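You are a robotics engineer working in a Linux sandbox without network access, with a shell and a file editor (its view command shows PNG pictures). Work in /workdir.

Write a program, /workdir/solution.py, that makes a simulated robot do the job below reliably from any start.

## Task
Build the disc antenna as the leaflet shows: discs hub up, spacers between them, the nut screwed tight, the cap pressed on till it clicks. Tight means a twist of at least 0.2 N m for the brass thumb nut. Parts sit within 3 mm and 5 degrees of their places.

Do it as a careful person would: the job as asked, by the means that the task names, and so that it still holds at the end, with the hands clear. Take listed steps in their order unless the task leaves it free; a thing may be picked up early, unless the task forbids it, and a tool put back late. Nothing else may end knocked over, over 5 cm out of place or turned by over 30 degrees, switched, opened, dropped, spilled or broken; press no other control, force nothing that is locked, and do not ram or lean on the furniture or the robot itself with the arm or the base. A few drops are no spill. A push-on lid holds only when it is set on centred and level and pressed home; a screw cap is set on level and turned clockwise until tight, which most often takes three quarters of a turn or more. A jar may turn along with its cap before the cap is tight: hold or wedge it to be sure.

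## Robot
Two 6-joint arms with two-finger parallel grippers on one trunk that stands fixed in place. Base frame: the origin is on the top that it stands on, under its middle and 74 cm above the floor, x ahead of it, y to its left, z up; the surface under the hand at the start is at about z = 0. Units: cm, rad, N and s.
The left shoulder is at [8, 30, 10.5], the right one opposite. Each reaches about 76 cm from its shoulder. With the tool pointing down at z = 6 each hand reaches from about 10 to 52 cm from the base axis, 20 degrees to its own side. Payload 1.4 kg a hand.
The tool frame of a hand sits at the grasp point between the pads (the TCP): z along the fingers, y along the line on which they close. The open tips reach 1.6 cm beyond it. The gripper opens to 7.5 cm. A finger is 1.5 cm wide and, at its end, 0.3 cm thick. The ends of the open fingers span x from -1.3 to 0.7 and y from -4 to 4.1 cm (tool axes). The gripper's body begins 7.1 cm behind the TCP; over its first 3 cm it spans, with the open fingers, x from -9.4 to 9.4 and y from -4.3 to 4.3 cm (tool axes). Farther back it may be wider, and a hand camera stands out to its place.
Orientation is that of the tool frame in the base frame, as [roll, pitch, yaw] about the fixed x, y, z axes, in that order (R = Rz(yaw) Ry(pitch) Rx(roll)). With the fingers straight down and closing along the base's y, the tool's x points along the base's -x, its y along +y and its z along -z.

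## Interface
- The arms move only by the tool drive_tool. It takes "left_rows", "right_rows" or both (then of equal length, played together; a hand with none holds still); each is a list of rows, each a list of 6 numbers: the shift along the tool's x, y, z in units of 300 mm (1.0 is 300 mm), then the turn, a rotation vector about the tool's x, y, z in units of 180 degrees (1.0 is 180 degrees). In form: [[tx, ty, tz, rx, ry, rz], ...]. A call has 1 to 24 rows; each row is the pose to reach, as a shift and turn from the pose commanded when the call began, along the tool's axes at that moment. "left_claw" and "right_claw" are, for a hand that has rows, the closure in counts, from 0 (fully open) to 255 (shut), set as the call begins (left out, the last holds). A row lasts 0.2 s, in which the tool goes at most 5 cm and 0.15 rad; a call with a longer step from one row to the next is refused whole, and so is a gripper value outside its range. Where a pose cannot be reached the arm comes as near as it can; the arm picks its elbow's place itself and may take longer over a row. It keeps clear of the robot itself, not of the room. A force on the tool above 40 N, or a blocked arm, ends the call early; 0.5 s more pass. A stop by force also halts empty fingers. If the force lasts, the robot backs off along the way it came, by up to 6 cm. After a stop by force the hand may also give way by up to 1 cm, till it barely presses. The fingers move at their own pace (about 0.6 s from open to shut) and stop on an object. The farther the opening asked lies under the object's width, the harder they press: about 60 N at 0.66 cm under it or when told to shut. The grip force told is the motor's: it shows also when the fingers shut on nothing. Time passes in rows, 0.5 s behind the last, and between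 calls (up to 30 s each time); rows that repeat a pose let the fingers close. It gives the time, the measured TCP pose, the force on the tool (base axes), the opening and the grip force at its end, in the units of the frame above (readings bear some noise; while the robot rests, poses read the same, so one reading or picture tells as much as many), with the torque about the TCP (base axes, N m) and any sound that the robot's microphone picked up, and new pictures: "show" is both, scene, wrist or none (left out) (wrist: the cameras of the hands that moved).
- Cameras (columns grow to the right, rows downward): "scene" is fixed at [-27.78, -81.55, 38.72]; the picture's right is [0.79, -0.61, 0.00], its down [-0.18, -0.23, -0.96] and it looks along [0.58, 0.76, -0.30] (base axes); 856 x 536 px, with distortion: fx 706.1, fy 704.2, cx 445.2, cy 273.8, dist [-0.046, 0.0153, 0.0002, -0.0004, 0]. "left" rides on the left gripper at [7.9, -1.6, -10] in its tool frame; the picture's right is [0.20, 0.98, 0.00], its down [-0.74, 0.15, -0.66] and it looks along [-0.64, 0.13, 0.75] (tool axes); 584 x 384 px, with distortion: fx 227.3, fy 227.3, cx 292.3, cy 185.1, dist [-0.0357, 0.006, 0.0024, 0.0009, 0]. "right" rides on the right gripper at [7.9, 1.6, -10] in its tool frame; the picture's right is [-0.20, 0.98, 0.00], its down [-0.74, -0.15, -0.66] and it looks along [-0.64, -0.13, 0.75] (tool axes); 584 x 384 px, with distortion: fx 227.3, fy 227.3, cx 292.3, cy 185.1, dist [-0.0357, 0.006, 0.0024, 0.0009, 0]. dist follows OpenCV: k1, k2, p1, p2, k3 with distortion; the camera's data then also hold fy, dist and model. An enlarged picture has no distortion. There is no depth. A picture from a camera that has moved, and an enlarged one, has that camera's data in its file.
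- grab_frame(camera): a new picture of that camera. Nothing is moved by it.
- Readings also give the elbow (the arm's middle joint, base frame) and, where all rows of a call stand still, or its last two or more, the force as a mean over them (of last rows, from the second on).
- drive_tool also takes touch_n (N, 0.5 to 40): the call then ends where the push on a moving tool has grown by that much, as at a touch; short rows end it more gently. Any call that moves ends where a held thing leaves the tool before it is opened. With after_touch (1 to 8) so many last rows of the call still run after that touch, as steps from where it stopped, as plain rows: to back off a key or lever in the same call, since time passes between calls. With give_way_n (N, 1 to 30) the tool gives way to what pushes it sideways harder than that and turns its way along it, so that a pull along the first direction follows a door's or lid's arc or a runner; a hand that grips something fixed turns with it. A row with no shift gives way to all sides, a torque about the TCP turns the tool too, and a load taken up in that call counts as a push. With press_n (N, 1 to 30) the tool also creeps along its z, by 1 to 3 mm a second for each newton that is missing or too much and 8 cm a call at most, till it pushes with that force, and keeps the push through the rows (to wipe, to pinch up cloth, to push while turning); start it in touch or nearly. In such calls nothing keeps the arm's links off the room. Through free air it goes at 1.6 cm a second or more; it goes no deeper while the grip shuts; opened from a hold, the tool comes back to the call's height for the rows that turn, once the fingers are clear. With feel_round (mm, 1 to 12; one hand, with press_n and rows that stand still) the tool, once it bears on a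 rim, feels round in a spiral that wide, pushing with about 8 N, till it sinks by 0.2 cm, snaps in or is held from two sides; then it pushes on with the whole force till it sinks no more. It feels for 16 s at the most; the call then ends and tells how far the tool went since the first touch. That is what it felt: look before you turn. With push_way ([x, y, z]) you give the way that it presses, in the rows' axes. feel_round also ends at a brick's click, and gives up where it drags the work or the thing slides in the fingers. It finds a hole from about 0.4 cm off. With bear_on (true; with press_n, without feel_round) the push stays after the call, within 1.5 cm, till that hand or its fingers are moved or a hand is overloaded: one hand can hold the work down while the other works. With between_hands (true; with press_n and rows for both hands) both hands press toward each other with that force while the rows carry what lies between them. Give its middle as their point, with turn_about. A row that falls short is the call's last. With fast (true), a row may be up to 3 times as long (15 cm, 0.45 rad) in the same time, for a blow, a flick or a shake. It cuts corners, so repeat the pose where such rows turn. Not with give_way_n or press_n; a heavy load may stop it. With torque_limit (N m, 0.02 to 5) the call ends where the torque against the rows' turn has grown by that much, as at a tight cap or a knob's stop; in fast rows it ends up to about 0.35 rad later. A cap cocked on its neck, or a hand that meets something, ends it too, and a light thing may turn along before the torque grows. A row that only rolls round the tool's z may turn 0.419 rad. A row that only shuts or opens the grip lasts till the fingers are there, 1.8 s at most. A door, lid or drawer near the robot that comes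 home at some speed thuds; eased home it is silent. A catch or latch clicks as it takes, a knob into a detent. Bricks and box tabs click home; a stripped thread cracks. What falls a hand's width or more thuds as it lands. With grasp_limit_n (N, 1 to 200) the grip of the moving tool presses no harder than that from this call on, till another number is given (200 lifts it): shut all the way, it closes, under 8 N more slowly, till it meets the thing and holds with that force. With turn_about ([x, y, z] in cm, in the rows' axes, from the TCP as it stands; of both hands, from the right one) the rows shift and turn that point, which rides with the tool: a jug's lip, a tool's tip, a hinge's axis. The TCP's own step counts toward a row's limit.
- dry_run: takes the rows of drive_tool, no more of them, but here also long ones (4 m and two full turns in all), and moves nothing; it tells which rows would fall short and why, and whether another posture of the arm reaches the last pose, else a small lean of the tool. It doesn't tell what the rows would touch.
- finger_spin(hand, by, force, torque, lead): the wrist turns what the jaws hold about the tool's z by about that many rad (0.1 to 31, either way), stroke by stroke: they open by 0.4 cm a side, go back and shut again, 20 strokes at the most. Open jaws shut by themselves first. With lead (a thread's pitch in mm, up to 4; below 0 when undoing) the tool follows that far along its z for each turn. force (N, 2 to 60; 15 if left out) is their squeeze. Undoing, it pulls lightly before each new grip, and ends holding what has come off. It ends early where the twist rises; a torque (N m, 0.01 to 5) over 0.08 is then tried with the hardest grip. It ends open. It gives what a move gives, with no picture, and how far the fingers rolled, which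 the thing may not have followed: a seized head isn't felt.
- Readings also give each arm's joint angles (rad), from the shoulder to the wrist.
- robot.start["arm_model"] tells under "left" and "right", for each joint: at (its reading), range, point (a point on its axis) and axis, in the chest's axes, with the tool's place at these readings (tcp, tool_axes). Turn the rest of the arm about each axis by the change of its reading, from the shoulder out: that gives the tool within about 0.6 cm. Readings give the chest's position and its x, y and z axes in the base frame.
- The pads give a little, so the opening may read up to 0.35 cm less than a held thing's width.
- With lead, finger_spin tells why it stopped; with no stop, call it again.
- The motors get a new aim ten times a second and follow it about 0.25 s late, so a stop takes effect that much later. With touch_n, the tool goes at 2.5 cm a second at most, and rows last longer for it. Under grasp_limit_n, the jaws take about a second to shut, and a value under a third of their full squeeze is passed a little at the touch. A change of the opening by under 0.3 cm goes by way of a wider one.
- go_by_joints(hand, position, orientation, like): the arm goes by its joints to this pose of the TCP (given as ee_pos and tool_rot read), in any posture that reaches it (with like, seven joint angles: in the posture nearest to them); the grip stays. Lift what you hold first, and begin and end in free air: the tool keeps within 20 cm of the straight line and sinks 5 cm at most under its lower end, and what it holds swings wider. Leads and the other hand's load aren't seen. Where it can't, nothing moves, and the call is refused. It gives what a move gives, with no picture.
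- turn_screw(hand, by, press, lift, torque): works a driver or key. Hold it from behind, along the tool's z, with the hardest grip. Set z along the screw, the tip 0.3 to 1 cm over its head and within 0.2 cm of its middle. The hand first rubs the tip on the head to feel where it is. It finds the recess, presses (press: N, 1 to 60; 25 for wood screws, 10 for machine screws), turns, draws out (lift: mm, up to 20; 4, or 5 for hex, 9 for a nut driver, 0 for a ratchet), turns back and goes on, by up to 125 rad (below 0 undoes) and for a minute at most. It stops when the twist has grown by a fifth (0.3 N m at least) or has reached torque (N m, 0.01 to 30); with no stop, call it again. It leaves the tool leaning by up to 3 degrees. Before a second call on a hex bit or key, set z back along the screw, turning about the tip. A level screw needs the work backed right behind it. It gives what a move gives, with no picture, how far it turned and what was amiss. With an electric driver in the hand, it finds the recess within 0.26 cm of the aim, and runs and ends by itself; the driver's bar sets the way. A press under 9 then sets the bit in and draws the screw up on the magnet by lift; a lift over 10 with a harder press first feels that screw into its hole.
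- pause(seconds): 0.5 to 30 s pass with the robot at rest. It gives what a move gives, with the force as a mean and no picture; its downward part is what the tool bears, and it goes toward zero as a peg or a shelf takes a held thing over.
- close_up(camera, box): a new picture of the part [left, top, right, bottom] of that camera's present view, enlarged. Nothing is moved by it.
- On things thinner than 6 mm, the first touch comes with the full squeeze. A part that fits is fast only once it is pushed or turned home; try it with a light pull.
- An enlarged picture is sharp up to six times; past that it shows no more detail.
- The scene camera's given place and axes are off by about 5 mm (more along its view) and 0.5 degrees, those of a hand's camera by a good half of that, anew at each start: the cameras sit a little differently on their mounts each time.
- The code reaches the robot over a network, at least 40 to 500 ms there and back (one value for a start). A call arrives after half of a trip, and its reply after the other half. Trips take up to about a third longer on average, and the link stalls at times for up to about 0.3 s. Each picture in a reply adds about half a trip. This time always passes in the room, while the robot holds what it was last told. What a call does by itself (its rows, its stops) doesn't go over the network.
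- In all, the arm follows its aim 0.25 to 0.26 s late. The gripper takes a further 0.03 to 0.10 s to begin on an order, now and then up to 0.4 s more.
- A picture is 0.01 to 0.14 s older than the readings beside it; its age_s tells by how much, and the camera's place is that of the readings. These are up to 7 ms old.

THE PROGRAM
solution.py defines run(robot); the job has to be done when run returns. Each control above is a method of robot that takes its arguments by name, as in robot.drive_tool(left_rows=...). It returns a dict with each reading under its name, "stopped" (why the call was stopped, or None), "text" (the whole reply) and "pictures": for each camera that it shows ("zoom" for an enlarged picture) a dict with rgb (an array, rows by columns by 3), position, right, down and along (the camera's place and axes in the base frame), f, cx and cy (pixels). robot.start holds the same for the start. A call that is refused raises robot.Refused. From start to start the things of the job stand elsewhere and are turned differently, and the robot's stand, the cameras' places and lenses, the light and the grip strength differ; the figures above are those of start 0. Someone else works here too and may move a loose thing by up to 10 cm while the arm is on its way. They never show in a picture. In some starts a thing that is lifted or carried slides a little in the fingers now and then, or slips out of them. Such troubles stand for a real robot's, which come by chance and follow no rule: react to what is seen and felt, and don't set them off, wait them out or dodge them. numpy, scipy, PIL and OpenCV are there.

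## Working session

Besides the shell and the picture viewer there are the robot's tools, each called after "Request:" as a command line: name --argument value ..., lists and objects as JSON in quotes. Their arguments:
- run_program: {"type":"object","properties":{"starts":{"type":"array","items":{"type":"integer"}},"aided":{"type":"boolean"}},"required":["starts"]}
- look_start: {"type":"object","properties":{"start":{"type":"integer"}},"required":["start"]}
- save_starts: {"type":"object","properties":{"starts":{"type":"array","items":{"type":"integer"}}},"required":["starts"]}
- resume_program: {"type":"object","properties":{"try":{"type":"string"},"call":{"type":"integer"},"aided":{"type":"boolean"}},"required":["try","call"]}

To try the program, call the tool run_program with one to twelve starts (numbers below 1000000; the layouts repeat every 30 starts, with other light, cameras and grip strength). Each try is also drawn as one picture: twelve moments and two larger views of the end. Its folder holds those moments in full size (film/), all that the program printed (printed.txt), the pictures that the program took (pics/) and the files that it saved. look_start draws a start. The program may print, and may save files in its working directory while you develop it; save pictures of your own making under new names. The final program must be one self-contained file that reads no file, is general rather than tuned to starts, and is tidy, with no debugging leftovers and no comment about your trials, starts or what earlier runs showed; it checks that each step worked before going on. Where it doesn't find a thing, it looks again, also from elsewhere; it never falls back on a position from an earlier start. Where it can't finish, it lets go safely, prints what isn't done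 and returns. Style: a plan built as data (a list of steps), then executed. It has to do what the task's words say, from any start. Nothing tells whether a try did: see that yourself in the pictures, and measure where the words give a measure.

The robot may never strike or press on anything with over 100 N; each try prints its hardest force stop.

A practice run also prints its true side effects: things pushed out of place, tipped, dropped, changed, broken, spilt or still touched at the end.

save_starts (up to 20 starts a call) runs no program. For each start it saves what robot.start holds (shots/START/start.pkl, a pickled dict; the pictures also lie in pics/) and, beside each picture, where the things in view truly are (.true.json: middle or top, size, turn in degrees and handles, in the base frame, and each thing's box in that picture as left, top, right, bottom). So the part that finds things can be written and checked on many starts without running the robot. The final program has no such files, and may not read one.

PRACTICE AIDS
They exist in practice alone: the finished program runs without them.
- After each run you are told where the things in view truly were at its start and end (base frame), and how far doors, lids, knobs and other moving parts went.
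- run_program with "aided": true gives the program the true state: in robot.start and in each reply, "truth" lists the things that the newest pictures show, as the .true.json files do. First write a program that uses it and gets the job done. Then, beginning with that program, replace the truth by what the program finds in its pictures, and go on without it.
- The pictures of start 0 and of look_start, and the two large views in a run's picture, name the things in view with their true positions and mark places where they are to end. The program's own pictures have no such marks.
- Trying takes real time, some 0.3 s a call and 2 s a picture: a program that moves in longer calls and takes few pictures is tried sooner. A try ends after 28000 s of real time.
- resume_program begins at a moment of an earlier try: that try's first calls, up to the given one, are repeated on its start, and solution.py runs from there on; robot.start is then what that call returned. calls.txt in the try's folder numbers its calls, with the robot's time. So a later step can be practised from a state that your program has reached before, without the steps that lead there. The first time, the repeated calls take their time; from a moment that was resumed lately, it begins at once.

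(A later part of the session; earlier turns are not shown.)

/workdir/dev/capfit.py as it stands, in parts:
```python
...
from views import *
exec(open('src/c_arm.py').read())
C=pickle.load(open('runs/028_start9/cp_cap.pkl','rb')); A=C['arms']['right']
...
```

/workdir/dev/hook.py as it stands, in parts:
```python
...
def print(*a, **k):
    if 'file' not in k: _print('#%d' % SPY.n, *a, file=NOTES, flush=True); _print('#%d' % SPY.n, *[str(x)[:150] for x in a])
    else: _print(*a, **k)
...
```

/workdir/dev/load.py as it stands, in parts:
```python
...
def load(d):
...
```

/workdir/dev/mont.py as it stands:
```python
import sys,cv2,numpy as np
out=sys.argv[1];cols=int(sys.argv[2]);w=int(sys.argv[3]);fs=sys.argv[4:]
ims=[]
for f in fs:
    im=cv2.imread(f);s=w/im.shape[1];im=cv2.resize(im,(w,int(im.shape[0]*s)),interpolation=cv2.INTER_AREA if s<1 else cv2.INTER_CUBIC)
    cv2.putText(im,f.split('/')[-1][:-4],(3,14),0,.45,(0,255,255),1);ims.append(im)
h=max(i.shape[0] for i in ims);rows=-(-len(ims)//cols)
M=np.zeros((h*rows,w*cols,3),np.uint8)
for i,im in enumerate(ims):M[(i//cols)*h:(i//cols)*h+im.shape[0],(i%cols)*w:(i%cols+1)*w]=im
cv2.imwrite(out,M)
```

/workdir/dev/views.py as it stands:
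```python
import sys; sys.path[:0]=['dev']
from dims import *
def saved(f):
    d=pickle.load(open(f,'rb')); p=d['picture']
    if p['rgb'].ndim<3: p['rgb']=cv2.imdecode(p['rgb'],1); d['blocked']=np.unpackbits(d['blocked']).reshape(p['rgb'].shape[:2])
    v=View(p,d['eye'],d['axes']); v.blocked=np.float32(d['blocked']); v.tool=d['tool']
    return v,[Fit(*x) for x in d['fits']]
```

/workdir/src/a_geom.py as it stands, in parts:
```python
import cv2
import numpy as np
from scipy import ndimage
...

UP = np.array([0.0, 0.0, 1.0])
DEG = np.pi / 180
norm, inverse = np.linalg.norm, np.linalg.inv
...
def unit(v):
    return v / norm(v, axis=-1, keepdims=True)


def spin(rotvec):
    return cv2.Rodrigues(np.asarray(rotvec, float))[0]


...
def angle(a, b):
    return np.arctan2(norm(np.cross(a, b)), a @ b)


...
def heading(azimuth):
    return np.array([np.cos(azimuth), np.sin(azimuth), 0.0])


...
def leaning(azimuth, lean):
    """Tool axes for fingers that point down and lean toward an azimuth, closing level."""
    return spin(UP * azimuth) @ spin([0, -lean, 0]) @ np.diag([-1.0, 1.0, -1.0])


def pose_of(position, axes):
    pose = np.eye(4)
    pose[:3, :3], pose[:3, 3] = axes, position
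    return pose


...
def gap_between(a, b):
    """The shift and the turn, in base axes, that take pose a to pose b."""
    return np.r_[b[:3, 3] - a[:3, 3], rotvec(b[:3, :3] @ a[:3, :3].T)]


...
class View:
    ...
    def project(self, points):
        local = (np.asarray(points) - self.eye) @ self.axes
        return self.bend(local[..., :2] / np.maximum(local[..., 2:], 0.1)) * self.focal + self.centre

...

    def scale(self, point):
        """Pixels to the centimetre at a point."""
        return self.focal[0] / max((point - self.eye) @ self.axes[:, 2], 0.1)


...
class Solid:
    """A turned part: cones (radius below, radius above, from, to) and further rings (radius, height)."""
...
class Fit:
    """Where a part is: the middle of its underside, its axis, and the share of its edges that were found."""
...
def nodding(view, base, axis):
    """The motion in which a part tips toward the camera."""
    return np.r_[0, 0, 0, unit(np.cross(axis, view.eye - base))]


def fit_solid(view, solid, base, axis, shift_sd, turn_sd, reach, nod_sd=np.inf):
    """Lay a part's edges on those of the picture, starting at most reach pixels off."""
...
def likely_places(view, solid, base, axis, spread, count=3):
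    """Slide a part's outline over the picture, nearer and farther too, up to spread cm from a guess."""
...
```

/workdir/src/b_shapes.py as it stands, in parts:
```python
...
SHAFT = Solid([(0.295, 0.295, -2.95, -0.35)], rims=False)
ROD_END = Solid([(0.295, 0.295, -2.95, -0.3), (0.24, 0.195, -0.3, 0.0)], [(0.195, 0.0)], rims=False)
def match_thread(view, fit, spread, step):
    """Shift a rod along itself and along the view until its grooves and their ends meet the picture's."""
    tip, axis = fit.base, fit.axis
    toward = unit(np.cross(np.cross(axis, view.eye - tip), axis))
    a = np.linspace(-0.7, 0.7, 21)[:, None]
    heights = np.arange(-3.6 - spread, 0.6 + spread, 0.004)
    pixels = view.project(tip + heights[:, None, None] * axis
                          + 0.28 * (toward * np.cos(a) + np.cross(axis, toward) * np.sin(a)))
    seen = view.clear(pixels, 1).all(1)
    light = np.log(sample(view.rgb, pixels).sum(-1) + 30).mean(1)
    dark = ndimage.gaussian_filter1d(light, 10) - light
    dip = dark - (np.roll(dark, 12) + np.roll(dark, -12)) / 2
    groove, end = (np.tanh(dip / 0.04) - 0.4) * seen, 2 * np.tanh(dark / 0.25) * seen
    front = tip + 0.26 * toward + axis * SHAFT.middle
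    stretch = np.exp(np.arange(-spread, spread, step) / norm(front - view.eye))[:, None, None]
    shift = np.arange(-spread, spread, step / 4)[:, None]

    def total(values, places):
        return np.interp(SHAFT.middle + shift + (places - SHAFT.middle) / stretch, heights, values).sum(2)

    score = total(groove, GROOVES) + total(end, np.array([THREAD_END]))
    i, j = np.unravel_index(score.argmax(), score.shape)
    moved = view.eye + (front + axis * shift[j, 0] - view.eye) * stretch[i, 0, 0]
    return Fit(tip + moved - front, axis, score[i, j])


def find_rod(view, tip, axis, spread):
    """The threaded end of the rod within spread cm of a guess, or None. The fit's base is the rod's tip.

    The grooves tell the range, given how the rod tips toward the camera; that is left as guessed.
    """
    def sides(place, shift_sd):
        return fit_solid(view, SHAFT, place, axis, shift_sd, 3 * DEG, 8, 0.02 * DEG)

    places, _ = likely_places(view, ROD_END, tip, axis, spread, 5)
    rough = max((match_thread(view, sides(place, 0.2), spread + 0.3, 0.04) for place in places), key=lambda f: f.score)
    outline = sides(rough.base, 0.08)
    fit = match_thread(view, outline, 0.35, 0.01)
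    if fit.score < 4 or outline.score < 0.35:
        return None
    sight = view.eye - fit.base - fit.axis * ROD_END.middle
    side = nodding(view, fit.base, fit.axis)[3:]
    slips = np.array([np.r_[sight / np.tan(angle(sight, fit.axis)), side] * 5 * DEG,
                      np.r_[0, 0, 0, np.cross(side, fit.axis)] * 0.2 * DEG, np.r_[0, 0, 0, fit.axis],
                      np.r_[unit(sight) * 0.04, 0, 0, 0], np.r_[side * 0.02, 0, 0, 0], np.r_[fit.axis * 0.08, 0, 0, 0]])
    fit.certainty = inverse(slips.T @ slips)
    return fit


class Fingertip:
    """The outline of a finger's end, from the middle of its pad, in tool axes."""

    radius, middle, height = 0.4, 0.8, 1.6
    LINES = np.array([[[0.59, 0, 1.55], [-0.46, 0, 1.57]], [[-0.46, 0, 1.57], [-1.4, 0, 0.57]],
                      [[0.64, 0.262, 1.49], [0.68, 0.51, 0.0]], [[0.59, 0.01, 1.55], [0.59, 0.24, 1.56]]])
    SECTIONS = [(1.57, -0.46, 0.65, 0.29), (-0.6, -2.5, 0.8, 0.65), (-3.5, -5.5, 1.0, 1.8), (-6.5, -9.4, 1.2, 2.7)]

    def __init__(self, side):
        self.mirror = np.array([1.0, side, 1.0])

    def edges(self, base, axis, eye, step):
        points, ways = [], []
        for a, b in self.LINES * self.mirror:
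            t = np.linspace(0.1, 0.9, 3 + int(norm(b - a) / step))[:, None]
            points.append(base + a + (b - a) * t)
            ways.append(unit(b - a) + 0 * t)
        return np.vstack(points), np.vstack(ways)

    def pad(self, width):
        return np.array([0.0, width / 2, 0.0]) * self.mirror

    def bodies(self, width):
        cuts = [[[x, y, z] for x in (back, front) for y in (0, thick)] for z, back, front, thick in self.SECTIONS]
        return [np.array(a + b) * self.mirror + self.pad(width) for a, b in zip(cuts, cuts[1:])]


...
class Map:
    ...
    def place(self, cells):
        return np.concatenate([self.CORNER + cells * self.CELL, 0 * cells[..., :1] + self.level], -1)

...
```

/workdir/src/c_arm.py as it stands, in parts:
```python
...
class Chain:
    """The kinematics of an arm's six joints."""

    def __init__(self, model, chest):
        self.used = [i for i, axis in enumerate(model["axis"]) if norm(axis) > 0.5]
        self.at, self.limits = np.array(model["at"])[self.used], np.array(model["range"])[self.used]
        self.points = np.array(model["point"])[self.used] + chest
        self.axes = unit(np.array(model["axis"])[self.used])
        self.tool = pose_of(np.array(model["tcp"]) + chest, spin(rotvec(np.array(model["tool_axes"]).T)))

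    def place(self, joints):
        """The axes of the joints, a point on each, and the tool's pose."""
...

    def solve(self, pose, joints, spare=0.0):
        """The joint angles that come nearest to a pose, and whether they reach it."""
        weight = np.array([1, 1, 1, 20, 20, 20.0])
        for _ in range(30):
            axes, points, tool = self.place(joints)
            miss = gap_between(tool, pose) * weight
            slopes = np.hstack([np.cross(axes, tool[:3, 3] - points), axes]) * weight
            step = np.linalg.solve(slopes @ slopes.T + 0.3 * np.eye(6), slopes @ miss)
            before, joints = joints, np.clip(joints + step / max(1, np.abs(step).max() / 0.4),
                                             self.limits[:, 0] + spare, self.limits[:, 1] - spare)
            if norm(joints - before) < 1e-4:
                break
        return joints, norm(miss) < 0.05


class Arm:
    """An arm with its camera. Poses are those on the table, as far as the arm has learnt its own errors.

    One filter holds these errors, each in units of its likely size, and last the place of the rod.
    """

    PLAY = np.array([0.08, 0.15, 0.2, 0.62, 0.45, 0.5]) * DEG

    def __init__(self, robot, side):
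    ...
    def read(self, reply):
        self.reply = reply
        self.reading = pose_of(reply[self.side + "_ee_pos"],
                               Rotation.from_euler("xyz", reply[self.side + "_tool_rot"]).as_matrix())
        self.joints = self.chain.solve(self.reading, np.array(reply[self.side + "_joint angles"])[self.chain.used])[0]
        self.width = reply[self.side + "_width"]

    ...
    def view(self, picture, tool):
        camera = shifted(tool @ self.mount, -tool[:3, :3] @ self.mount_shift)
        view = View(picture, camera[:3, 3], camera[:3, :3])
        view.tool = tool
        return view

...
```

```bash
cd /workdir && cp -r src dev/src_031 && python - <<'E'
import re
p='src/c_arm.py'; s=open(p).read()
old=s[s.index("    def solve(self, pose, joints, spare=0.0):"):s.index("class Arm:")]
new='''    def solve(self, pose, joints, spare=0.0):
        """The joint angles that come nearest to a pose, and whether they reach it."""
        weight, low, high = np.array([1, 1, 1, 20, 20, 20.0]), self.limits[:, 0] + spare, self.limits[:, 1] - spare
        for _ in range(40):
            axes, points, tool = self.place(joints)
            miss = gap_between(tool, pose) * weight
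            slopes = np.hstack([np.cross(axes, tool[:3, 3] - points), axes]) * weight
            slopes[np.where(slopes @ miss < 0, joints <= low, joints >= high)] = 0
            step = np.linalg.solve(slopes @ slopes.T + (0.1 + miss @ miss) * np.eye(6), slopes @ miss)
            before, joints = joints, np.clip(joints + step, low, high)
            if norm(joints - before) < 1e-4:
                break
        return joints, norm(miss) < 0.05


'''
s=s.replace(old,new)
s=s.replace('''    """The kinematics of an arm's six joints."""

''','''    """The kinematics of an arm's six joints. The elbow is kept from being stretched."""

    LEAST_BEND = 0.42

''')
s=s.replace('''np.array(model["range"])[self.used]
''','''np.array(model["range"])[self.used]
        self.limits[2, 0] = self.LEAST_BEND
''')
open(p,'w').write(s)
E
cat > /tmp/t.py <<'E'
import sys,pickle,time,numpy as np
exec(open('src/a_geom.py').read()+open('src/b_shapes.py').read()+open('src/c_arm.py').read())
np.set_printoptions(precision=2,suppress=True)
s=pickle.load(open('shots/0/start.pkl','rb'))
ch=Chain(s['arm_model']['right'],np.array(s['chest position']))
for r in (45,48,50,52,54,60):
    row=[]
    for lean in (0,20,32,36,40,44):
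        P=pose_of([6+r,-30,24.2],leaning(0,lean*DEG))
        q,ok=ch.solve(P,np.array([0,.3,1.4,.9,1.57,0])); g=gap_between(P,ch.place(q)[2])
        row.append('%.2f/%.2f%s(%.1f,%.0f)'%(q[2],q[3],' ' if ok else '!',norm(g[:3]),norm(g[3:])/DEG))
    print(r,*row)
rng=np.random.default_rng(0); bad=0; t=time.time(); N=0
for i in range(1500):
    b=rng.uniform(-1,1.4); P=pose_of(np.array([6,-30,0])+heading(b)*rng.uniform(15,52)+UP*rng.uniform(2,25),leaning(b+rng.uniform(-1.75,1.75),rng.uniform(0,46)*DEG))
    away=P[:3,3]-15*P[:3,2]-[6,-30,0]; q0=np.array([np.arctan2(away[1],away[0]),.3,1.4,.9,1.57,0])
    q,ok=ch.solve(P,q0); q2,ok2=ch.solve(P,q); N+=ok2
    if ok!=ok2: bad+=1
    if not ok2:
        lim=(np.abs(q2[:,None]-ch.limits)<1e-3).any()
        if not lim: print('stuck',P[:3,3],q2)
print(bad,N,time.time()-t)
E
python /tmp/t.py
```

```text
45 0.68/1.54!(4.6,18) 0.53/1.54!(1.3,5) 0.77/1.32 (0.0,0) 0.97/1.16 (0.0,0) 1.12/1.03 (0.0,0) 1.26/0.90 (0.0,0)
48 0.55/1.54!(5.4,20) 0.42/1.52!(2.3,7) 0.42/1.45!(0.2,1) 0.69/1.26 (0.0,0) 0.92/1.09 (0.0,0) 1.09/0.94 (0.0,0)
50 0.47/1.54!(6.0,22) 0.42/1.47!(2.9,9) 0.42/1.39!(0.8,3) 0.42/1.37!(0.1,0) 0.72/1.16 (0.0,0) 0.94/0.98 (0.0,0)
52 0.42/1.54!(7.0,23) 0.42/1.41!(3.6,12) 0.42/1.33!(1.4,5) 0.42/1.31!(0.8,3) 0.42/1.28!(0.1,0) 0.76/1.05 (0.0,0)
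54 0.42/1.49!(7.8,25) 0.42/1.35!(4.2,14) 0.42/1.28!(2.1,7) 0.42/1.25!(1.4,5) 0.42/1.22!(0.7,2) 0.44/1.19 (0.0,0)
60 0.42/1.32!(9.5,32) 0.42/1.18!(6.0,21) 0.42/1.10!(3.9,14) 0.42/1.07!(3.2,11) 0.42/1.04!(2.5,9) 0.42/1.01!(1.8,6)
0 1075 2.539492607116699
```

```bash
cd /workdir && head -20 dev/dims.py; cat > /tmp/t2.py <<'E'
import sys; sys.path[:0]=['dev']
from views import *
v,f=saved('runs/031_start37/o0033_rod.pkl'); f=f[0]
tip=f.base-spin(UP*1.3)@np.array([1.63,1.51,.98])
places,_=likely_places(v,ROD_END,tip,UP,3.5,5)
for p in places:
    a=fit_solid(v,SHAFT,p,UP,.2,3*DEG,8,.02*DEG); m=match_thread(v,a,3.8,.04)
    side=nodding(v,m.base,m.axis)[3:]
    print(p,'%.2f'%a.score,a.base,a.axis/DEG,'%.1f'%m.score,m.base,[ '%.2f'%fit_solid(v,SHAFT,m.base+side*o,UP,.08,3*DEG,8,.02*DEG).score for o in (-.3,-.15,0,.15,.3)])
E
python /tmp/t2.py
```

```text
import sys;sys.path[:0]=['/workdir/dev']
from load import *
exec(open('/workdir/src/a_geom.py').read()+open('/workdir/src/b_shapes.py').read())
np.set_printoptions(precision=3,suppress=True,linewidth=200)
def view(p): return View(p,p['position'],np.stack([p['right'],p['down'],p['along']],1))
def disc(r): return Solid([(r,r,0,.15),(.8,.8,.15,1.2)],[(.36,1.2)])
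S={'large silver disc':disc(4.8),'copper disc':disc(3.4),'gold disc':disc(2.7),'small silver disc':disc(2.1),
'short white spacer':Solid([(.75,.75,0,1.1)],[(.36,1.1)]),'long black spacer':Solid([(.75,.75,0,2.)],[(.36,2.)]),
'brass thumb nut':Solid([(.8,.8,0,.4),(1.3,1.3,.4,1.4)],[(.33,1.4)]),'red tip cap':Solid([(.7,.7,0,1.35),(.7,.5,1.35,1.6)])}
def draw(v,solid,fit,k=2,col=(255,0,255)):
    im=cv2.resize(v.picture['rgb'][...,::-1],None,fx=k,fy=k,interpolation=cv2.INTER_CUBIC)
    P,_=solid.edges(fit.base,fit.axis,v.eye,6/v.scale(fit.base))
    px=(v.project(P)+.5)*k-.5
    for x,y in px: cv2.circle(im,(int(x*16),int(y*16)),12,col,-1,cv2.LINE_AA,4)
    lo=np.maximum(px.min(0)-20,0).astype(int);hi=(px.max(0)+20).astype(int)
    return im[lo[1]:hi[1],lo[0]:hi[0]]
def mont(ims,f,cols=4,w=400,h=300):
    M=np.zeros((-(-len(ims)//cols)*h,cols*w,3),np.uint8)
    for i,im in enumerate(ims):
        if im.size==0: continue
[17.223 13.652 22.265] 0.84 [17.25  14.001 22.265] [ 1.214  0.038 57.283] 18.0 [17.222 14.759 21.635] ['0.46', '0.95', '0.50', '0.78', '0.76']
[17.221 16.189 21.141] 0.73 [17.322 16.154 21.139] [ 1.587  0.042 57.274] 15.0 [17.349 14.674 21.669] ['0.97', '0.97', '0.76', '0.82', '0.66']
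[17.186 16.397 20.55 ] 0.73 [17.286 16.405 20.549] [ 1.129  0.032 57.285] 15.1 [17.333 14.595 21.721] ['0.98', '0.98', '0.75', '0.78', '0.64']
[17.141 12.852 17.899] 0.56 [17.203 12.889 17.898] [ 1.044  0.041 57.286] 6.7 [17.22  14.519 20.665] ['0.36', '0.94', '0.94', '0.66', '0.73']
[17.127 12.953 17.323] 0.53 [17.193 13.021 17.322] [ 1.352  0.053 57.28 ] 0.5 [17.239 14.365 20.165] ['0.33', '0.91', '0.91', '0.64', '0.49']
```

```bash
cd /workdir && python - <<'E'
p='src/b_shapes.py'; s=open(p).read()
old=s[s.index("    outline = sides(rough.base, 0.08)"):s.index("class Fingertip:")]
new='''    side = nodding(view, rough.base, axis)[3:]
    outline = max((sides(rough.base + side * off, 0.08) for off in (0, -0.15, 0.15, -0.3, 0.3)), key=lambda f: f.score)
    fit = match_thread(view, outline, 0.35, 0.01)
    if fit.score < 4 or outline.score < 0.35:
        return None
    sight = view.eye - fit.base - fit.axis * ROD_END.middle
    range_sd = 0.04 * (18 / fit.score) ** 3
    slips = np.array([np.r_[sight / np.tan(angle(sight, fit.axis)), side] * 5 * DEG,
                      np.r_[0, 0, 0, np.cross(side, fit.axis)] * 0.2 * DEG, np.r_[0, 0, 0, fit.axis],
                      np.r_[unit(sight) * range_sd, 0, 0, 0], np.r_[side * 0.02, 0, 0, 0],
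                      np.r_[fit.axis * 0.08, 0, 0, 0]])
    fit.certainty = inverse(slips.T @ slips)
    return fit


'''
s=s.replace(old,new); open(p,'w').write(s)
E
cat > dev/rodreg.py <<'E'
import sys,glob; sys.path[:0]=['dev']
from views import *
rng=np.random.default_rng(0); n=0; D=[]
for f in sorted(sum([glob.glob(a+'/o*_rod.pkl') for a in sys.argv[1:]],[])):
    v,F=saved(f); o=F[0]
    g=find_rod(v,o.base+rng.normal(0,.15,3),UP,0.8); n+=1
    if g is None: print(f,'None',o.score); continue
    d=g.base-o.base; D.append(np.r_[d,np.cross(o.axis,g.axis)[:2]/DEG])
    if norm(d)>0.1 or angle(o.axis,g.axis)>.5*DEG or g.score<14: print(f[5:],'%.1f %.1f'%(o.score,g.score),D[-1])
print(n,np.median(np.abs(D),0))
E
time python dev/rodreg.py runs/031_start{32,33,37,39,46,48}
```

```text
031_start32/o0028_rod.pkl 18.1 17.2 [ 0.099  0.084 -0.094  0.14  -0.954]
runs/031_start32/o0061_rod.pkl None 18.074292046026518
031_start32/o0148_rod.pkl 18.0 13.3 [ 0.219  0.291 -0.154  0.182 -1.193]
031_start32/o0191_rod.pkl 18.0 17.1 [-0.169  0.065  0.005  0.643  0.969]
031_start32/o0235_rod.pkl 18.1 17.2 [ 0.122 -0.028 -0.013  0.115 -0.839]
031_start32/o0379_rod.pkl 18.1 16.8 [ 0.204 -0.098 -0.04   0.003 -0.001]
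031_start32/o0481_rod.pkl 18.1 18.1 [-0.02   0.139  0.052 -0.003  0.021]
031_start32/o0570_rod.pkl 18.0 18.0 [ 0.033  0.005 -0.008  0.3    0.458]
031_start33/o0037_rod.pkl 18.1 17.2 [-0.281 -0.218 -0.003  0.095 -0.196]
031_start33/o0042_rod.pkl 13.9 13.9 [ 0.003  0.003 -0.001 -0.004 -0.004]
031_start33/o0070_rod.pkl 18.1 17.9 [-0.152 -0.115 -0.     0.074 -0.161]
031_start33/o0112_rod.pkl 18.0 18.1 [-0.033 -0.047  0.015  0.395  0.385]
031_start33/o0156_rod.pkl 18.1 18.0 [-0.053 -0.095 -0.008  0.075 -0.167]
031_start33/o0198_rod.pkl 18.1 18.1 [ 0.033  0.024 -0.012  0.821  0.795]
031_start33/o0285_rod.pkl 18.1 17.0 [ 0.046 -0.14   0.01  -0.473 -0.459]
031_start33/o0329_rod.pkl 18.1 17.4 [-0.246 -0.168  0.     0.01  -0.021]
031_start33/o0372_rod.pkl 18.1 17.0 [-0.224  0.124  0.018 -0.385 -0.373]
031_start33/o0416_rod.pkl 18.1 17.3 [-0.27  -0.222 -0.003  0.237 -0.484]
031_start33/o0463_rod.pkl 18.1 17.0 [ 0.066 -0.131  0.004 -0.449 -0.442]
031_start37/o0033_rod.pkl 16.0 18.0 [ 0.042  0.099 -0.05  -0.127  3.954]
031_start37/o0035_rod.pkl 0.0 13.0 [-0.824 -1.158 -0.125  1.452  4.119]
runs/031_start37/o0037_rod.pkl None 0.0
031_start37/o0039_rod.pkl 0.0 18.2 [-0.044 -0.566  0.141 -0.142  3.884]
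runs/031_start37/o0048_rod.pkl None 0.0
runs/031_start37/o0050_rod.pkl None 0.0
runs/031_start37/o0058_rod.pkl None 0.0
runs/031_start37/o0060_rod.pkl None 0.0
runs/031_start37/o0068_rod.pkl None 0.0
runs/031_start37/o0070_rod.pkl None 0.0
runs/031_start37/o0078_rod.pkl None 0.0
runs/031_start37/o0080_rod.pkl None 0.0
runs/031_start37/o0088_rod.pkl None 0.0
runs/031_start37/o0090_rod.pkl None 0.0
031_start39/o0028_rod.pkl 18.2 17.7 [ 0.253 -0.073  0.038 -0.136  0.234]
031_start39/o0033_rod.pkl 0.0 16.6 [-0.031  0.176  0.29   0.452  1.328]
031_start39/o0066_rod.pkl 18.2 18.2 [ 0.061 -0.06  -0.03  -0.302  0.496]
runs/031_start39/o0325_rod.pkl None 18.186152577400208
031_start39/o0412_rod.pkl 18.2 17.6 [-0.176 -0.078  0.017 -0.553  0.878]
031_start46/o0024_rod.pkl 13.8 13.8 [ 0.005 -0.001 -0.005 -0.034  0.032]
031_start46/o0041_rod.pkl 18.1 18.1 [ 0.027  0.013 -0.003  0.984  1.882]
031_start46/o0194_rod.pkl 18.1 17.4 [-0.166  0.089 -0.104  0.183  0.323]
runs/031_start46/o0297_rod.pkl None 18.053330909104417
031_start46/o0499_rod.pkl 18.0 11.5 [ 0.319 -0.194  0.053  0.248  0.459]
031_start46/o0542_rod.pkl 0.0 18.1 [ 0.088 -0.016  0.054 -0.035 -0.064]
031_start48/o0022_rod.pkl 10.3 10.2 [-0.    -0.001  0.003  0.019  0.   ]
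031_start48/o0063_rod.pkl 17.9 14.2 [-0.299 -0.198  0.2   -0.119  0.525]
031_start48/o0152_rod.pkl 17.9 18.0 [ 0.052 -0.23   0.033  0.038 -0.149]
031_start48/o0242_rod.pkl 11.5 11.5 [-0.006  0.01   0.007  0.016 -0.028]
runs/031_start48/o0311_rod.pkl None 17.98720829298385
031_start48/o0315_rod.pkl 11.6 11.6 [-0.003  0.006  0.003 -0.001  0.001]
031_start48/o0446_rod.pkl 18.0 13.2 [-0.36  -0.192 -0.009  0.363 -1.646]
031_start48/o0450_rod.pkl 13.3 13.3 [ 0.    -0.    -0.001  0.006 -0.007]
031_start48/o0549_rod.pkl 17.9 11.0 [-0.259  0.153  0.353 -0.015  0.073]
031_start48/o0553_rod.pkl 13.1 13.0 [-0.003  0.005  0.003  0.003 -0.004]
242 [0.005 0.009 0.007 0.003 0.005]
real	0m45.880s
user	0m44.161s
sys	0m1.482s
```

```bash
cd /workdir && python dev/mont.py /tmp/a.png 4 440 runs/031_start32/o00{28,61}_rod.jpg runs/031_start32/o0148_rod.jpg runs/031_start32/o0379_rod.jpg runs/031_start33/o0037_rod.jpg runs/031_start33/o0372_rod.jpg runs/031_start39/o0325_rod.jpg runs/031_start46/o0297_rod.jpg runs/031_start46/o0499_rod.jpg runs/031_start48/o0022_rod.jpg runs/031_start48/o0311_rod.jpg runs/031_start48/o0446_rod.jpg
```

```text
(no output)
```

View /tmp/a.png

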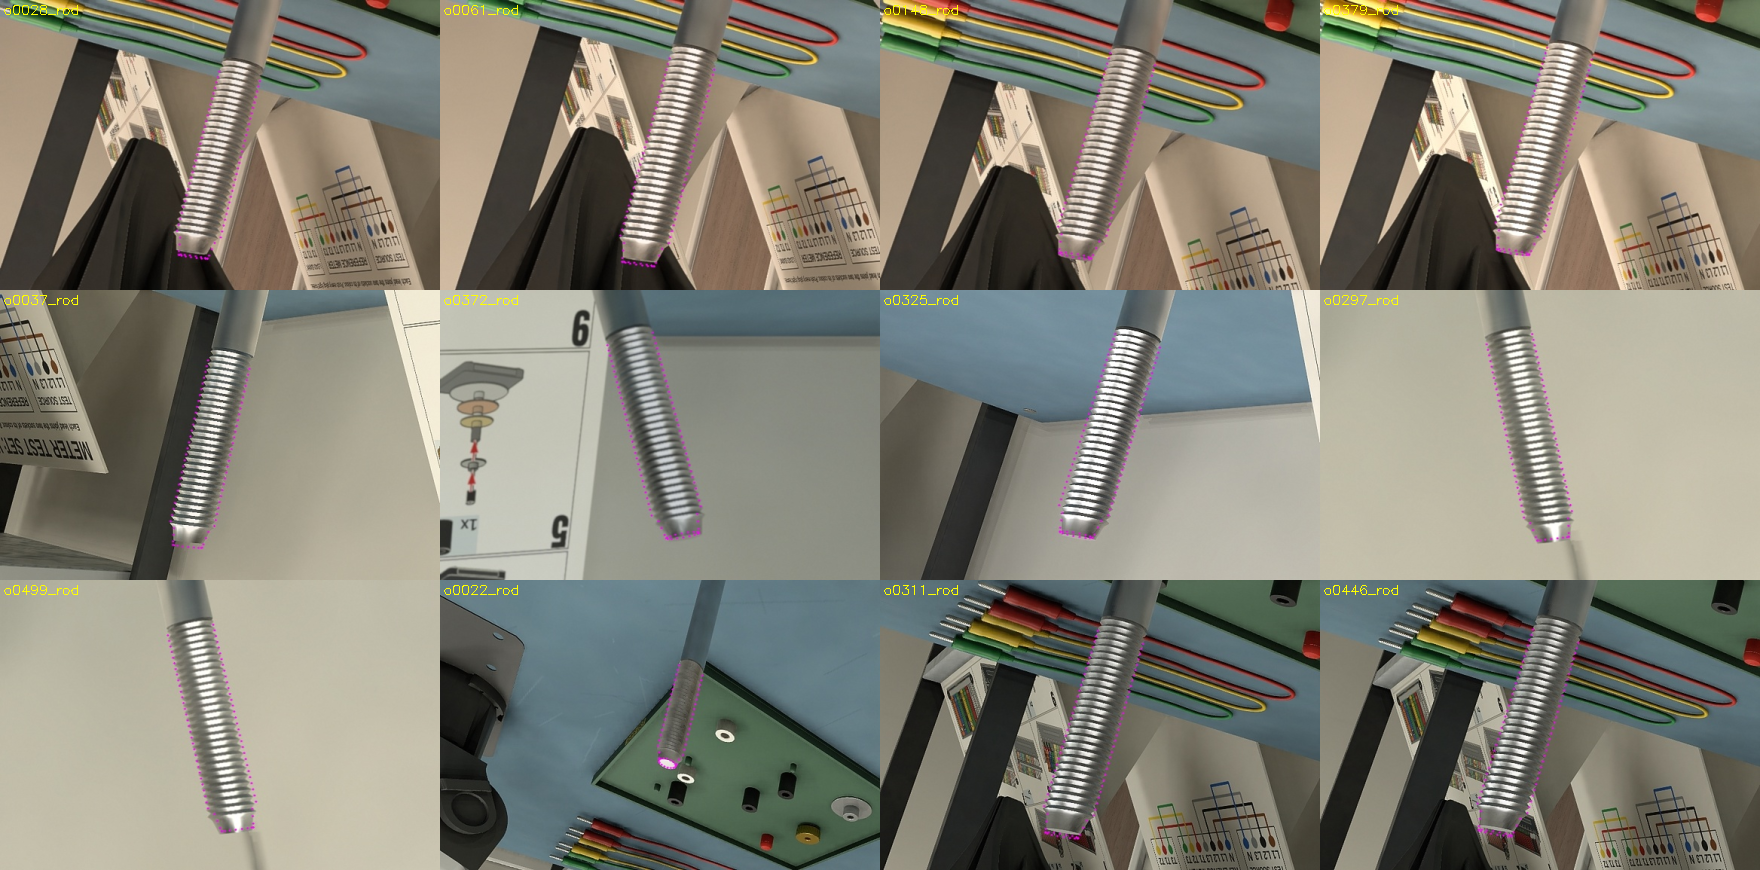

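```bash
cd /workdir && python - <<'E'
p='src/b_shapes.py'; s=open(p).read()
old=s[s.index("    def sides(place, shift_sd):"):s.index("    fit = match_thread(view, outline, 0.35, 0.01)")]
new='''    def sides(place, shift_sd):
        return fit_solid(smooth, SHAFT, place, axis, shift_sd, 3 * DEG, 8, 0.02 * DEG)

    smooth = view.smeared(np.diff(view.project(tip - np.outer([1.4, 1.6], axis)), axis=0)[0])
    places = likely_places(smooth, ROD_END, tip, axis, spread, 5)[0] + [tip]
    rough = max((match_thread(view, sides(place, 0.2), spread + 0.3, 0.04) for place in places), key=lambda f: f.score)
    side = nodding(view, rough.base, axis)[3:]
    outline = max((sides(rough.base + side * off, 0.08) for off in (0, -0.15, 0.15, -0.3, 0.3)), key=lambda f: f.score)
'''
s=s.replace(old,new); open(p,'w').write(s)
p='src/a_geom.py'; s=open(p).read()
s=s.replace('''    def scale(self, point):''','''    def smeared(self, way):
        """The same view with the picture averaged along a stretch, given in pixels."""
        other = copy.copy(self)
        other.rgb = np.mean([cv2.warpAffine(self.rgb, np.c_[np.eye(2), way * t], self.rgb.shape[1::-1],
                                            borderMode=cv2.BORDER_REPLICATE) for t in np.arange(-5, 6) / 11], 0)
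        return other

    def scale(self, point):''')
s=s.replace("import cv2\n","import copy\n\nimport cv2\n",1)
open(p,'w').write(s)
E
cat > dev/rodreg.py <<'E'
import sys,glob,os; sys.path[:0]=['dev']
import views; from views import *
import dims
if os.environ.get('RAD'):
    r=float(os.environ['RAD']); dims.SHAFT=Solid([(r,r,-2.95,-.35)],rims=False)
rng=np.random.default_rng(0); n=0; D=[]; bad=[]; low=[]
for f in sorted(sum([glob.glob(a+'/o*_rod.pkl') for a in sys.argv[1:]],[])):
    v,F=saved(f); o=F[0]
    if o.score==0: continue
    flat=abs(unit(v.eye-o.base+1.5*UP)[2])<0.3
    if not flat and rng.random()<.7: continue
    G=[find_rod(v,o.base+rng.normal(0,.2,3),UP,0.8) for _ in range(2)]; n+=1
    if any(g is None for g in G): bad.append(f[14:-8]+' None'); continue
    side=nodding(v,o.base,UP)[3:]; fw=np.cross(side,UP)
    d=G[0].base-G[1].base; e=G[0].base-o.base
    (low if flat else D).append(np.r_[d@fw,d@side,np.cross(G[0].axis,G[1].axis)@fw/DEG,e@fw,e@side,np.cross(G[0].axis,o.axis)@fw/DEG,np.cross(G[0].axis,UP)@fw/DEG])
    if norm(d)>0.1 or norm(e)>.1 or min(g.score for g in G)<o.score-1: bad.append('%s %.0f %.2f %.2f'%(f[14:-8],min(g.score for g in G),norm(d),norm(e)))
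print(n,bad)
for X in (D,low): print(len(X),'mean',np.mean(X,0),'sd',np.std(X,0))
E
(RAD=0.295 python dev/rodreg.py runs/031_start{32,33,39,46,48} > /tmp/r1 &  RAD=0.28 python dev/rodreg.py runs/031_start{32,33,39,46,48} > /tmp/r2; wait); cat /tmp/r1 /tmp/r2
```

```text
114 ['32/o0028 16 0.42 0.05', '32/o0061 4 0.01 0.31', '32/o0104 17 0.19 0.03', '32/o0148 None', '32/o0191 17 0.01 0.18', '32/o0379 17 0.02 0.23', '32/o0481 18 0.07 0.14', '32/o0570 17 0.01 0.19', '33/o0037 17 0.01 0.36', '33/o0048 None', '33/o0070 18 0.19 0.01', '33/o0112 None', '33/o0198 None', '33/o0285 None', '33/o0329 18 0.00 0.22', '33/o0372 None', '33/o0463 None', '39/o0028 18 0.01 0.21', '39/o0041 None', '39/o0066 18 0.03 0.18', '39/o0152 18 0.35 0.14', '39/o0194 18 0.12 0.08', '39/o0238 18 0.04 0.18', '39/o0325 18 0.03 0.18', '39/o0412 None', '46/o0041 17 0.00 0.25', '46/o0194 17 0.02 0.22', '46/o0297 17 0.27 0.24', '46/o0499 12 0.33 0.06', '48/o0039 17 0.06 0.25', '48/o0063 11 0.03 0.34', '48/o0105 17 0.24 0.23', '48/o0152 None', '48/o0238 18 0.21 0.02', '48/o0311 11 0.58 0.07', '48/o0446 15 0.00 0.37', '48/o0549 12 0.60 0.18', '48/o0635 18 0.11 0.11']
49 mean [ 0.002 -0.    -0.002  0.002  0.     0.015  0.025] sd [0.016 0.001 0.036 0.014 0.001 0.057 0.343]
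55 mean [-0.025 -0.023  0.021  0.001 -0.005  0.109  0.034] sd [0.105 0.09  0.368 0.069 0.129 0.662 0.499]
114 ['32/o0039 17 0.00 0.20', '32/o0061 18 0.22 0.22', '32/o0191 17 0.05 0.17', '32/o0379 18 0.13 0.03', '32/o0481 18 0.01 0.13', '33/o0048 18 0.12 0.06', '33/o0070 18 0.02 0.20', '33/o0112 None', '33/o0198 None', '33/o0242 18 0.00 0.12', '33/o0285 None', '33/o0414 18 0.16 0.11', '39/o0028 None', '39/o0152 None', '39/o0238 18 0.03 0.17', '39/o0325 18 0.25 0.15', '39/o0412 18 0.18 0.19', '39/o0455 18 0.11 0.02', '46/o0108 18 0.00 0.22', '46/o0194 18 0.00 0.20', '48/o0039 18 0.01 0.14', '48/o0063 18 0.09 0.18', '48/o0105 18 0.15 0.14', '48/o0152 None', '48/o0402 18 0.15 0.09', '48/o0446 18 0.16 0.02', '48/o0549 18 0.25 0.11', '48/o0592 18 0.01 0.11', '48/o0635 18 0.02 0.11']
49 mean [ 0.    -0.002 -0.044  0.002 -0.003  0.063  0.073] sd [0.026 0.011 0.221 0.022 0.017 0.339 0.439]
59 mean [ 0.006 -0.006 -0.003  0.012 -0.009  0.16   0.107] sd [0.068 0.032 0.106 0.061 0.062 0.478 0.326]
```

```bash
cd /workdir && cat > /tmp/t2.py <<'E'
import sys; sys.path[:0]=['dev']
from views import *
ims=[]
for f in ['33/o0112','33/o0285','39/o0028','48/o0152']:
    v,F=saved('runs/031_start'+f+'_rod.pkl'); o=F[0]; tip=o.base+[.1,.1,.1]; axis=UP
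    sm=v.smeared(np.diff(v.project(tip - np.outer([1.4, 1.6], axis)), axis=0)[0])
    side=nodding(v,o.base,UP)[3:]; fw=np.cross(side,UP); B=np.array([fw,side,UP]); print(f)
    for p in likely_places(sm,ROD_END,tip,UP,.8,5)[0]+[tip]:
        a=fit_solid(sm,SHAFT,p,UP,.2,3*DEG,8,.02*DEG); m=match_thread(v,a,1.1,.04)
        print(B@(p-o.base),'%.2f'%a.score,B@(a.base-o.base),'%.1f'%m.score,B@(m.base-o.base))
    for off in (0,-.15,.15,-.3,.3):
        a=fit_solid(sm,SHAFT,o.base+side*off,UP,.08,3*DEG,8,.02*DEG); print('  ',off,'%.2f'%a.score,B@(a.base-o.base),B@a.axis/DEG)
    im=sm.rgb.astype(np.uint8)[...,::-1].copy(); ims.append(im)
cv2.imwrite('/tmp/a.png',np.vstack([np.hstack(ims[:2]),np.hstack(ims[2:])]))
E
python /tmp/t2.py
```

```text
33/o0112
[-0.936  0.005  0.028] 0.95 [-1.485  0.015  0.028] -0.7 [-0.442  0.015  1.137]
[-0.339  0.01   0.073] 0.87 [-1.368  0.015  0.073] 6.6 [-0.325  0.016  1.263]
[-0.945  0.009  0.084] 0.94 [-1.485  0.015  0.084] 0.7 [-0.441  0.016  1.244]
[-0.955  0.012  0.14 ] 0.92 [-1.485  0.015  0.14 ] 1.2 [-0.44   0.016  1.25 ]
[-0.328  0.016  0.017] 0.89 [-1.37   0.015  0.017] 4.5 [-0.327  0.016  1.156]
[-0.141 -0.002  0.1  ] 0.83 [-1.326  0.015  0.1  ] 7.8 [-0.283  0.015  1.27 ]
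   0 0.61 [-0.272  0.04  -0.   ] [-0.     0.347 57.295]
   -0.15 0.48 [-0.    -0.199  0.   ] [-0.001  0.071 57.296]
   0.15 0.48 [0.003 0.168 0.   ] [-0.003 -0.25  57.295]
   -0.3 0.48 [ 0.001 -0.2   -0.   ] [-0.002  0.072 57.296]
   0.3 0.51 [-0.007  0.391 -0.   ] [ 0.002  0.087 57.296]
33/o0285
[-0.927 -0.038 -0.026] 0.93 [-1.439 -0.022 -0.026] 3.0 [-0.407 -0.012  1.231]
[-0.914 -0.033 -0.083] 0.94 [-1.431 -0.022 -0.083] 1.4 [-0.4   -0.012  1.131]
[-0.94  -0.034  0.03 ] 0.91 [-1.44  -0.021  0.03 ] 2.3 [-0.408 -0.012  1.227]
[-0.319 -0.029 -0.014] 0.86 [-1.316 -0.021 -0.014] 8.0 [-0.285 -0.012  1.151]
[-0.952 -0.03   0.085] 0.89 [-1.444 -0.021  0.085] 3.8 [-0.411 -0.012  1.334]
[-0.141 -0.002  0.1  ] 0.78 [-1.27  -0.021  0.1  ] 7.9 [-0.273 -0.012  1.251]
   0 0.48 [ 0.003 -0.049  0.001] [-0.     0.493 57.294]
   -0.15 0.48 [ 0.006 -0.05  -0.001] [-0.006  0.49  57.294]
   0.15 0.49 [ 0.002  0.131 -0.   ] [-0.002 -0.214 57.295]
   -0.3 0.49 [ 0.    -0.236 -0.   ] [-0.006  0.271 57.295]
   0.3 0.54 [-0.003  0.354 -0.   ] [ 0.006  0.284 57.295]
39/o0028
[-0.589 -0.048 -0.037] 0.49 [-1.037 -0.007 -0.037] 18.2 [-0.006 -0.008 -0.001]
[-0.542 -0.024 -0.239] 0.43 [-0.837 -0.002 -0.239] 18.2 [-0.027  0.001 -0.008]
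[-0.575 -0.042 -0.097] 0.45 [-0.875 -0.007 -0.097] 18.2 [ 0.01  -0.006  0.002]
[-0.601 -0.021  0.02 ] 0.46 [-1.025 -0.005  0.02 ] 18.2 [-0.065 -0.007 -0.022]
[-0.392 -0.023 -0.816] 0.51 [-0.677 -0.092 -0.816] 18.2 [-0.023 -0.096 -0.004]
[ 0.034 -0.137  0.1  ] 0.47 [ 0.038 -0.104  0.1  ] 18.2 [-0.218 -0.105 -0.063]
   0 0.45 [-0.063  0.017 -0.   ] [ 0.     1.64  57.272]
   -0.15 0.45 [ 0.002 -0.186  0.   ] [-0.003  0.243 57.295]
   0.15 0.45 [0.    0.184 0.   ] [-0.004 -0.387 57.294]
   -0.3 0.25 [ 0.    -0.22  -0.002] [-0.071  3.132 57.21 ]
   0.3 0.45 [-0.004  0.345 -0.   ] [ 0.004  0.194 57.295]
48/o0152
[-0.606 -0.001 -0.246] 0.70 [-0.473  0.042 -0.247] 17.9 [0.002 0.044 0.001]
[-0.665 -0.005  0.016] 0.69 [-0.555  0.046  0.016] 17.9 [-0.077  0.043 -0.025]
[-0.631 -0.002 -0.136] 0.70 [-0.5    0.046 -0.137] 17.9 [-0.136  0.045 -0.047]
[-0.646 -0.    -0.07 ] 0.70 [-0.516  0.046 -0.071] 17.9 [-0.039  0.044 -0.012]
[-0.579 -0.    -0.356] 0.70 [-0.496  0.038 -0.356] 17.9 [-0.134  0.042 -0.046]
[ 0.072 -0.122  0.1  ] 0.37 [-0.031 -0.181  0.099] 17.6 [-0.168 -0.178 -0.055]
   0 0.66 [-0.126 -0.009 -0.   ] [-0.    -0.08  57.296]
   -0.15 0.46 [-0.015 -0.163 -0.   ] [ 0.002 -0.137 57.296]
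   0.15 0.59 [-0.006  0.207  0.   ] [-0.005 -0.391 57.294]
   -0.3 0.45 [ 0.029 -0.281  0.001] [ 0.026 -1.08  57.286]
   0.3 0.45 [ 0.036  0.262 -0.   ] [-0.047 -2.045 57.259]
```

View /tmp/a.png

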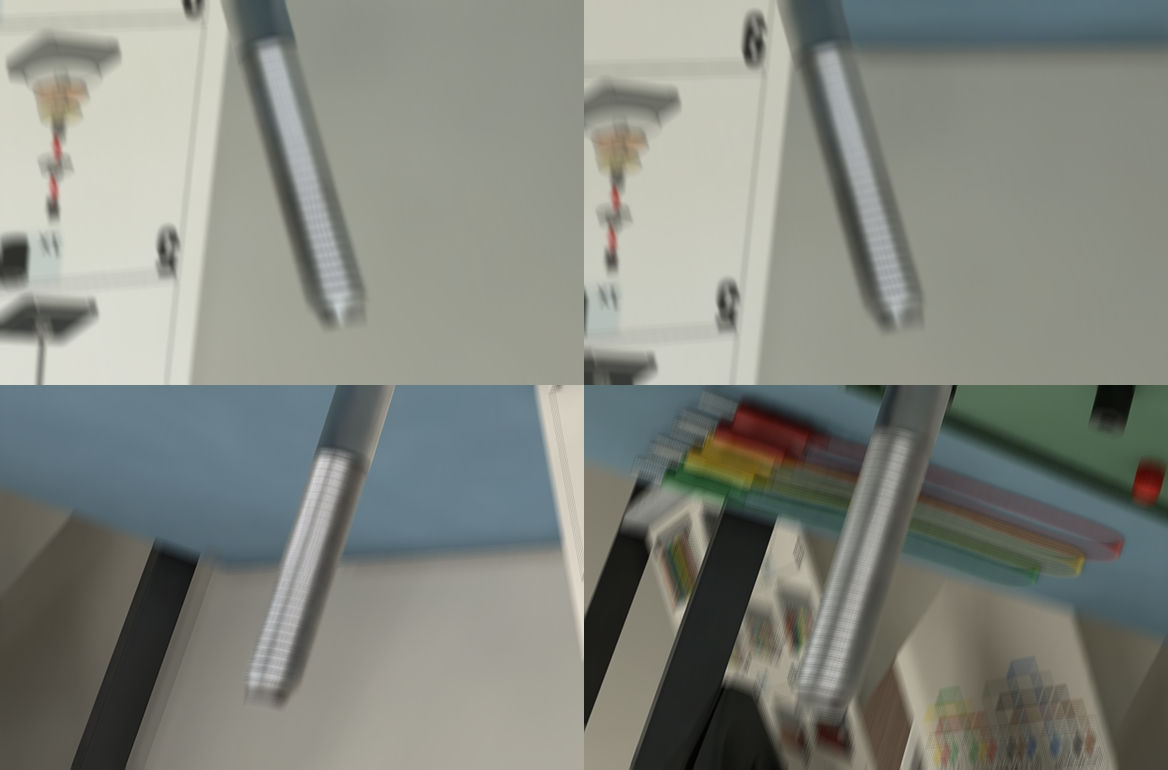

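```bash
cd /workdir && python - <<'E'
p='src/a_geom.py'; s=open(p).read()
old=s[s.index("    def smeared(self, way):"):s.index("    def scale(self, point):")]
new='''    def with_ripple(self, period):
        """The same view with a further colour: how strongly the picture ripples with this period in pixels."""
        def along(image, weights):
            steps = (np.arange(len(weights)) - (len(weights) - 1) / 2) / 4
            return sum(weight * cv2.warpAffine(image, np.c_[np.eye(2), period * step], image.shape[::-1],
                                               borderMode=cv2.BORDER_REPLICATE) for step, weight in zip(steps, weights))

        light, window = self.rgb.mean(2), np.hanning(19)[1:-1] / 9
        ripple = np.hypot(*(along(light, window * wave(np.arange(17) * np.pi / 2)) for wave in (np.cos, np.sin)))
        other = copy.copy(self)
        other.rgb = np.float32(np.dstack([self.rgb * RGBW, GAIN * np.tanh(ripple / SAT)]))
        return other

'''
s=s.replace(old,new); s=s.replace("UP = np.array","import os; RGBW,GAIN,SAT=eval(os.environ.get('P','1,80,2'))\nUP = np.array",1); open(p,'w').write(s)
p='src/b_shapes.py'; s=open(p).read()
s=s.replace("smooth = view.smeared(np.diff(view.project(tip - np.outer([1.4, 1.6], axis)), axis=0)[0])","smooth = view.with_ripple(np.diff(view.project(tip - np.outer([1.45, 1.55], axis)), axis=0)[0])")
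s=s.replace('''    i, j = np.unravel_index(score.argmax(), score.shape)
    moved = view.eye + (front + axis * shift[j, 0] - view.eye) * stretch[i, 0, 0]
    return Fit(tip + moved - front, axis, score[i, j])
''','''    peaks, _ = ndimage.label(score > score.max() - 1.5)
    i, j = ndimage.center_of_mass(score - score.max() + 1.5, peaks, peaks.flat[score.argmax()])
    moved = view.eye + (front + axis * (j * step / 4 - spread) - view.eye) * np.exp((i * step - spread) / distance)
    return Fit(tip + moved - front, axis, score.max())
''').replace('''    stretch = np.exp(np.arange(-spread, spread, step) / norm(front - view.eye))[:, None, None]
''','''    distance = norm(front - view.eye)
    stretch = np.exp(np.arange(-spread, spread, step) / distance)[:, None, None]
''')
open(p,'w').write(s)
E
cat > /tmp/t2.py <<'E'
import sys; sys.path[:0]=['dev']
from views import *
ims=[]
for f in ['33/o0112','32/o0148','39/o0028','48/o0152','48/o0022','37/o0033','37/o0035','37/o0037','46/o0024']:
    v,F=saved('runs/031_start'+f+'_rod.pkl'); o=F[0]; tip=o.base+[.1,.1,.1]; axis=UP
    sm=v.with_ripple(np.diff(v.project(tip - np.outer([1.45, 1.55], axis)), axis=0)[0])
    ims.append((sm.rgb[...,3]*3).astype(np.uint8))
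cv2.imwrite('/tmp/a.png',np.vstack([np.hstack(ims[i:i+3]) for i in (0,3,6)])[::1,::1])
E
python /tmp/t2.py; (P=1,80,2 python dev/rodreg.py runs/031_start{32,33,39,46,48} > /tmp/r1 &  P=0.5,100,4 python dev/rodreg.py runs/031_start{32,33,39,46,48} > /tmp/r2; wait); cat /tmp/r1 /tmp/r2
```

```text
114 ['32/o0039 18 0.00 0.11', '32/o0061 18 0.00 0.10', '32/o0191 18 0.00 0.12', '32/o0278 18 0.00 0.12', '33/o0037 17 0.00 0.35', '33/o0112 18 0.01 0.11', '33/o0154 18 0.00 0.14', '33/o0242 18 0.00 0.18', '33/o0285 18 0.01 0.13', '33/o0329 17 0.00 0.29', '33/o0372 18 0.00 0.11', '39/o0028 18 0.00 0.10', '39/o0281 18 0.00 0.11', '39/o0455 18 0.00 0.11', '46/o0030 18 0.01 0.12', '46/o0039 18 0.00 0.12', '46/o0041 18 0.01 0.11', '46/o0066 18 0.00 0.14', '46/o0112 18 0.00 0.10', '46/o0150 17 0.00 0.13', '46/o0152 18 0.00 0.12', '46/o0254 18 0.01 0.13', '46/o0297 18 0.10 0.16', '46/o0353 18 0.00 0.13', '46/o0396 18 0.00 0.12', '46/o0454 18 0.00 0.10', '46/o0456 18 0.00 0.13', '46/o0497 18 0.00 0.10', '46/o0499 18 0.00 0.12', '48/o0026 18 0.00 0.15', '48/o0039 18 0.00 0.17', '48/o0063 10 0.16 0.31', '48/o0152 18 0.11 0.09', '48/o0238 18 0.11 0.09', '48/o0311 13 0.51 0.12', '48/o0446 15 0.44 0.16', '48/o0549 12 0.49 0.50']
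49 mean [-0.     0.     0.001  0.038 -0.001 -0.018 -0.008] sd [0.001 0.    0.013 0.035 0.003 0.102 0.353]
65 mean [ 0.003 -0.003 -0.026  0.069  0.014 -0.019 -0.063] sd [0.06  0.062 0.213 0.068 0.071 0.421 0.155]
114 ['32/o0039 18 0.00 0.11', '32/o0061 18 0.00 0.10', '32/o0104 18 0.01 0.10', '32/o0191 18 0.00 0.12', '32/o0278 18 0.00 0.12', '33/o0112 18 0.00 0.11', '33/o0154 18 0.00 0.14', '33/o0242 18 0.00 0.17', '33/o0285 18 0.00 0.12', '33/o0372 18 0.00 0.10', '39/o0028 18 0.01 0.10', '39/o0281 18 0.00 0.11', '39/o0455 18 0.00 0.12', '46/o0030 18 0.00 0.11', '46/o0039 18 0.00 0.12', '46/o0041 18 0.00 0.11', '46/o0066 18 0.00 0.14', '46/o0112 18 0.00 0.10', '46/o0150 17 0.00 0.13', '46/o0152 18 0.00 0.12', '46/o0194 18 0.01 0.15', '46/o0254 18 0.00 0.13', '46/o0297 18 0.10 0.16', '46/o0353 18 0.00 0.13', '46/o0396 18 0.00 0.12', '46/o0454 17 0.00 0.11', '46/o0456 18 0.00 0.14', '46/o0497 18 0.00 0.10', '46/o0499 18 0.01 0.12', '48/o0026 18 0.00 0.15', '48/o0039 18 0.11 0.10', '48/o0063 18 0.11 0.17', '48/o0152 18 0.01 0.15', '48/o0238 18 0.00 0.10', '48/o0311 12 0.52 0.61', '48/o0446 15 0.38 0.09', '48/o0549 18 0.00 0.11']
49 mean [-0.    -0.    -0.001  0.039 -0.003 -0.044 -0.033] sd [0.002 0.003 0.074 0.036 0.008 0.207 0.354]
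65 mean [ 0.006 -0.002  0.003  0.067  0.002  0.014 -0.03 ] sd [0.04  0.053 0.029 0.076 0.036 0.419 0.147]
```

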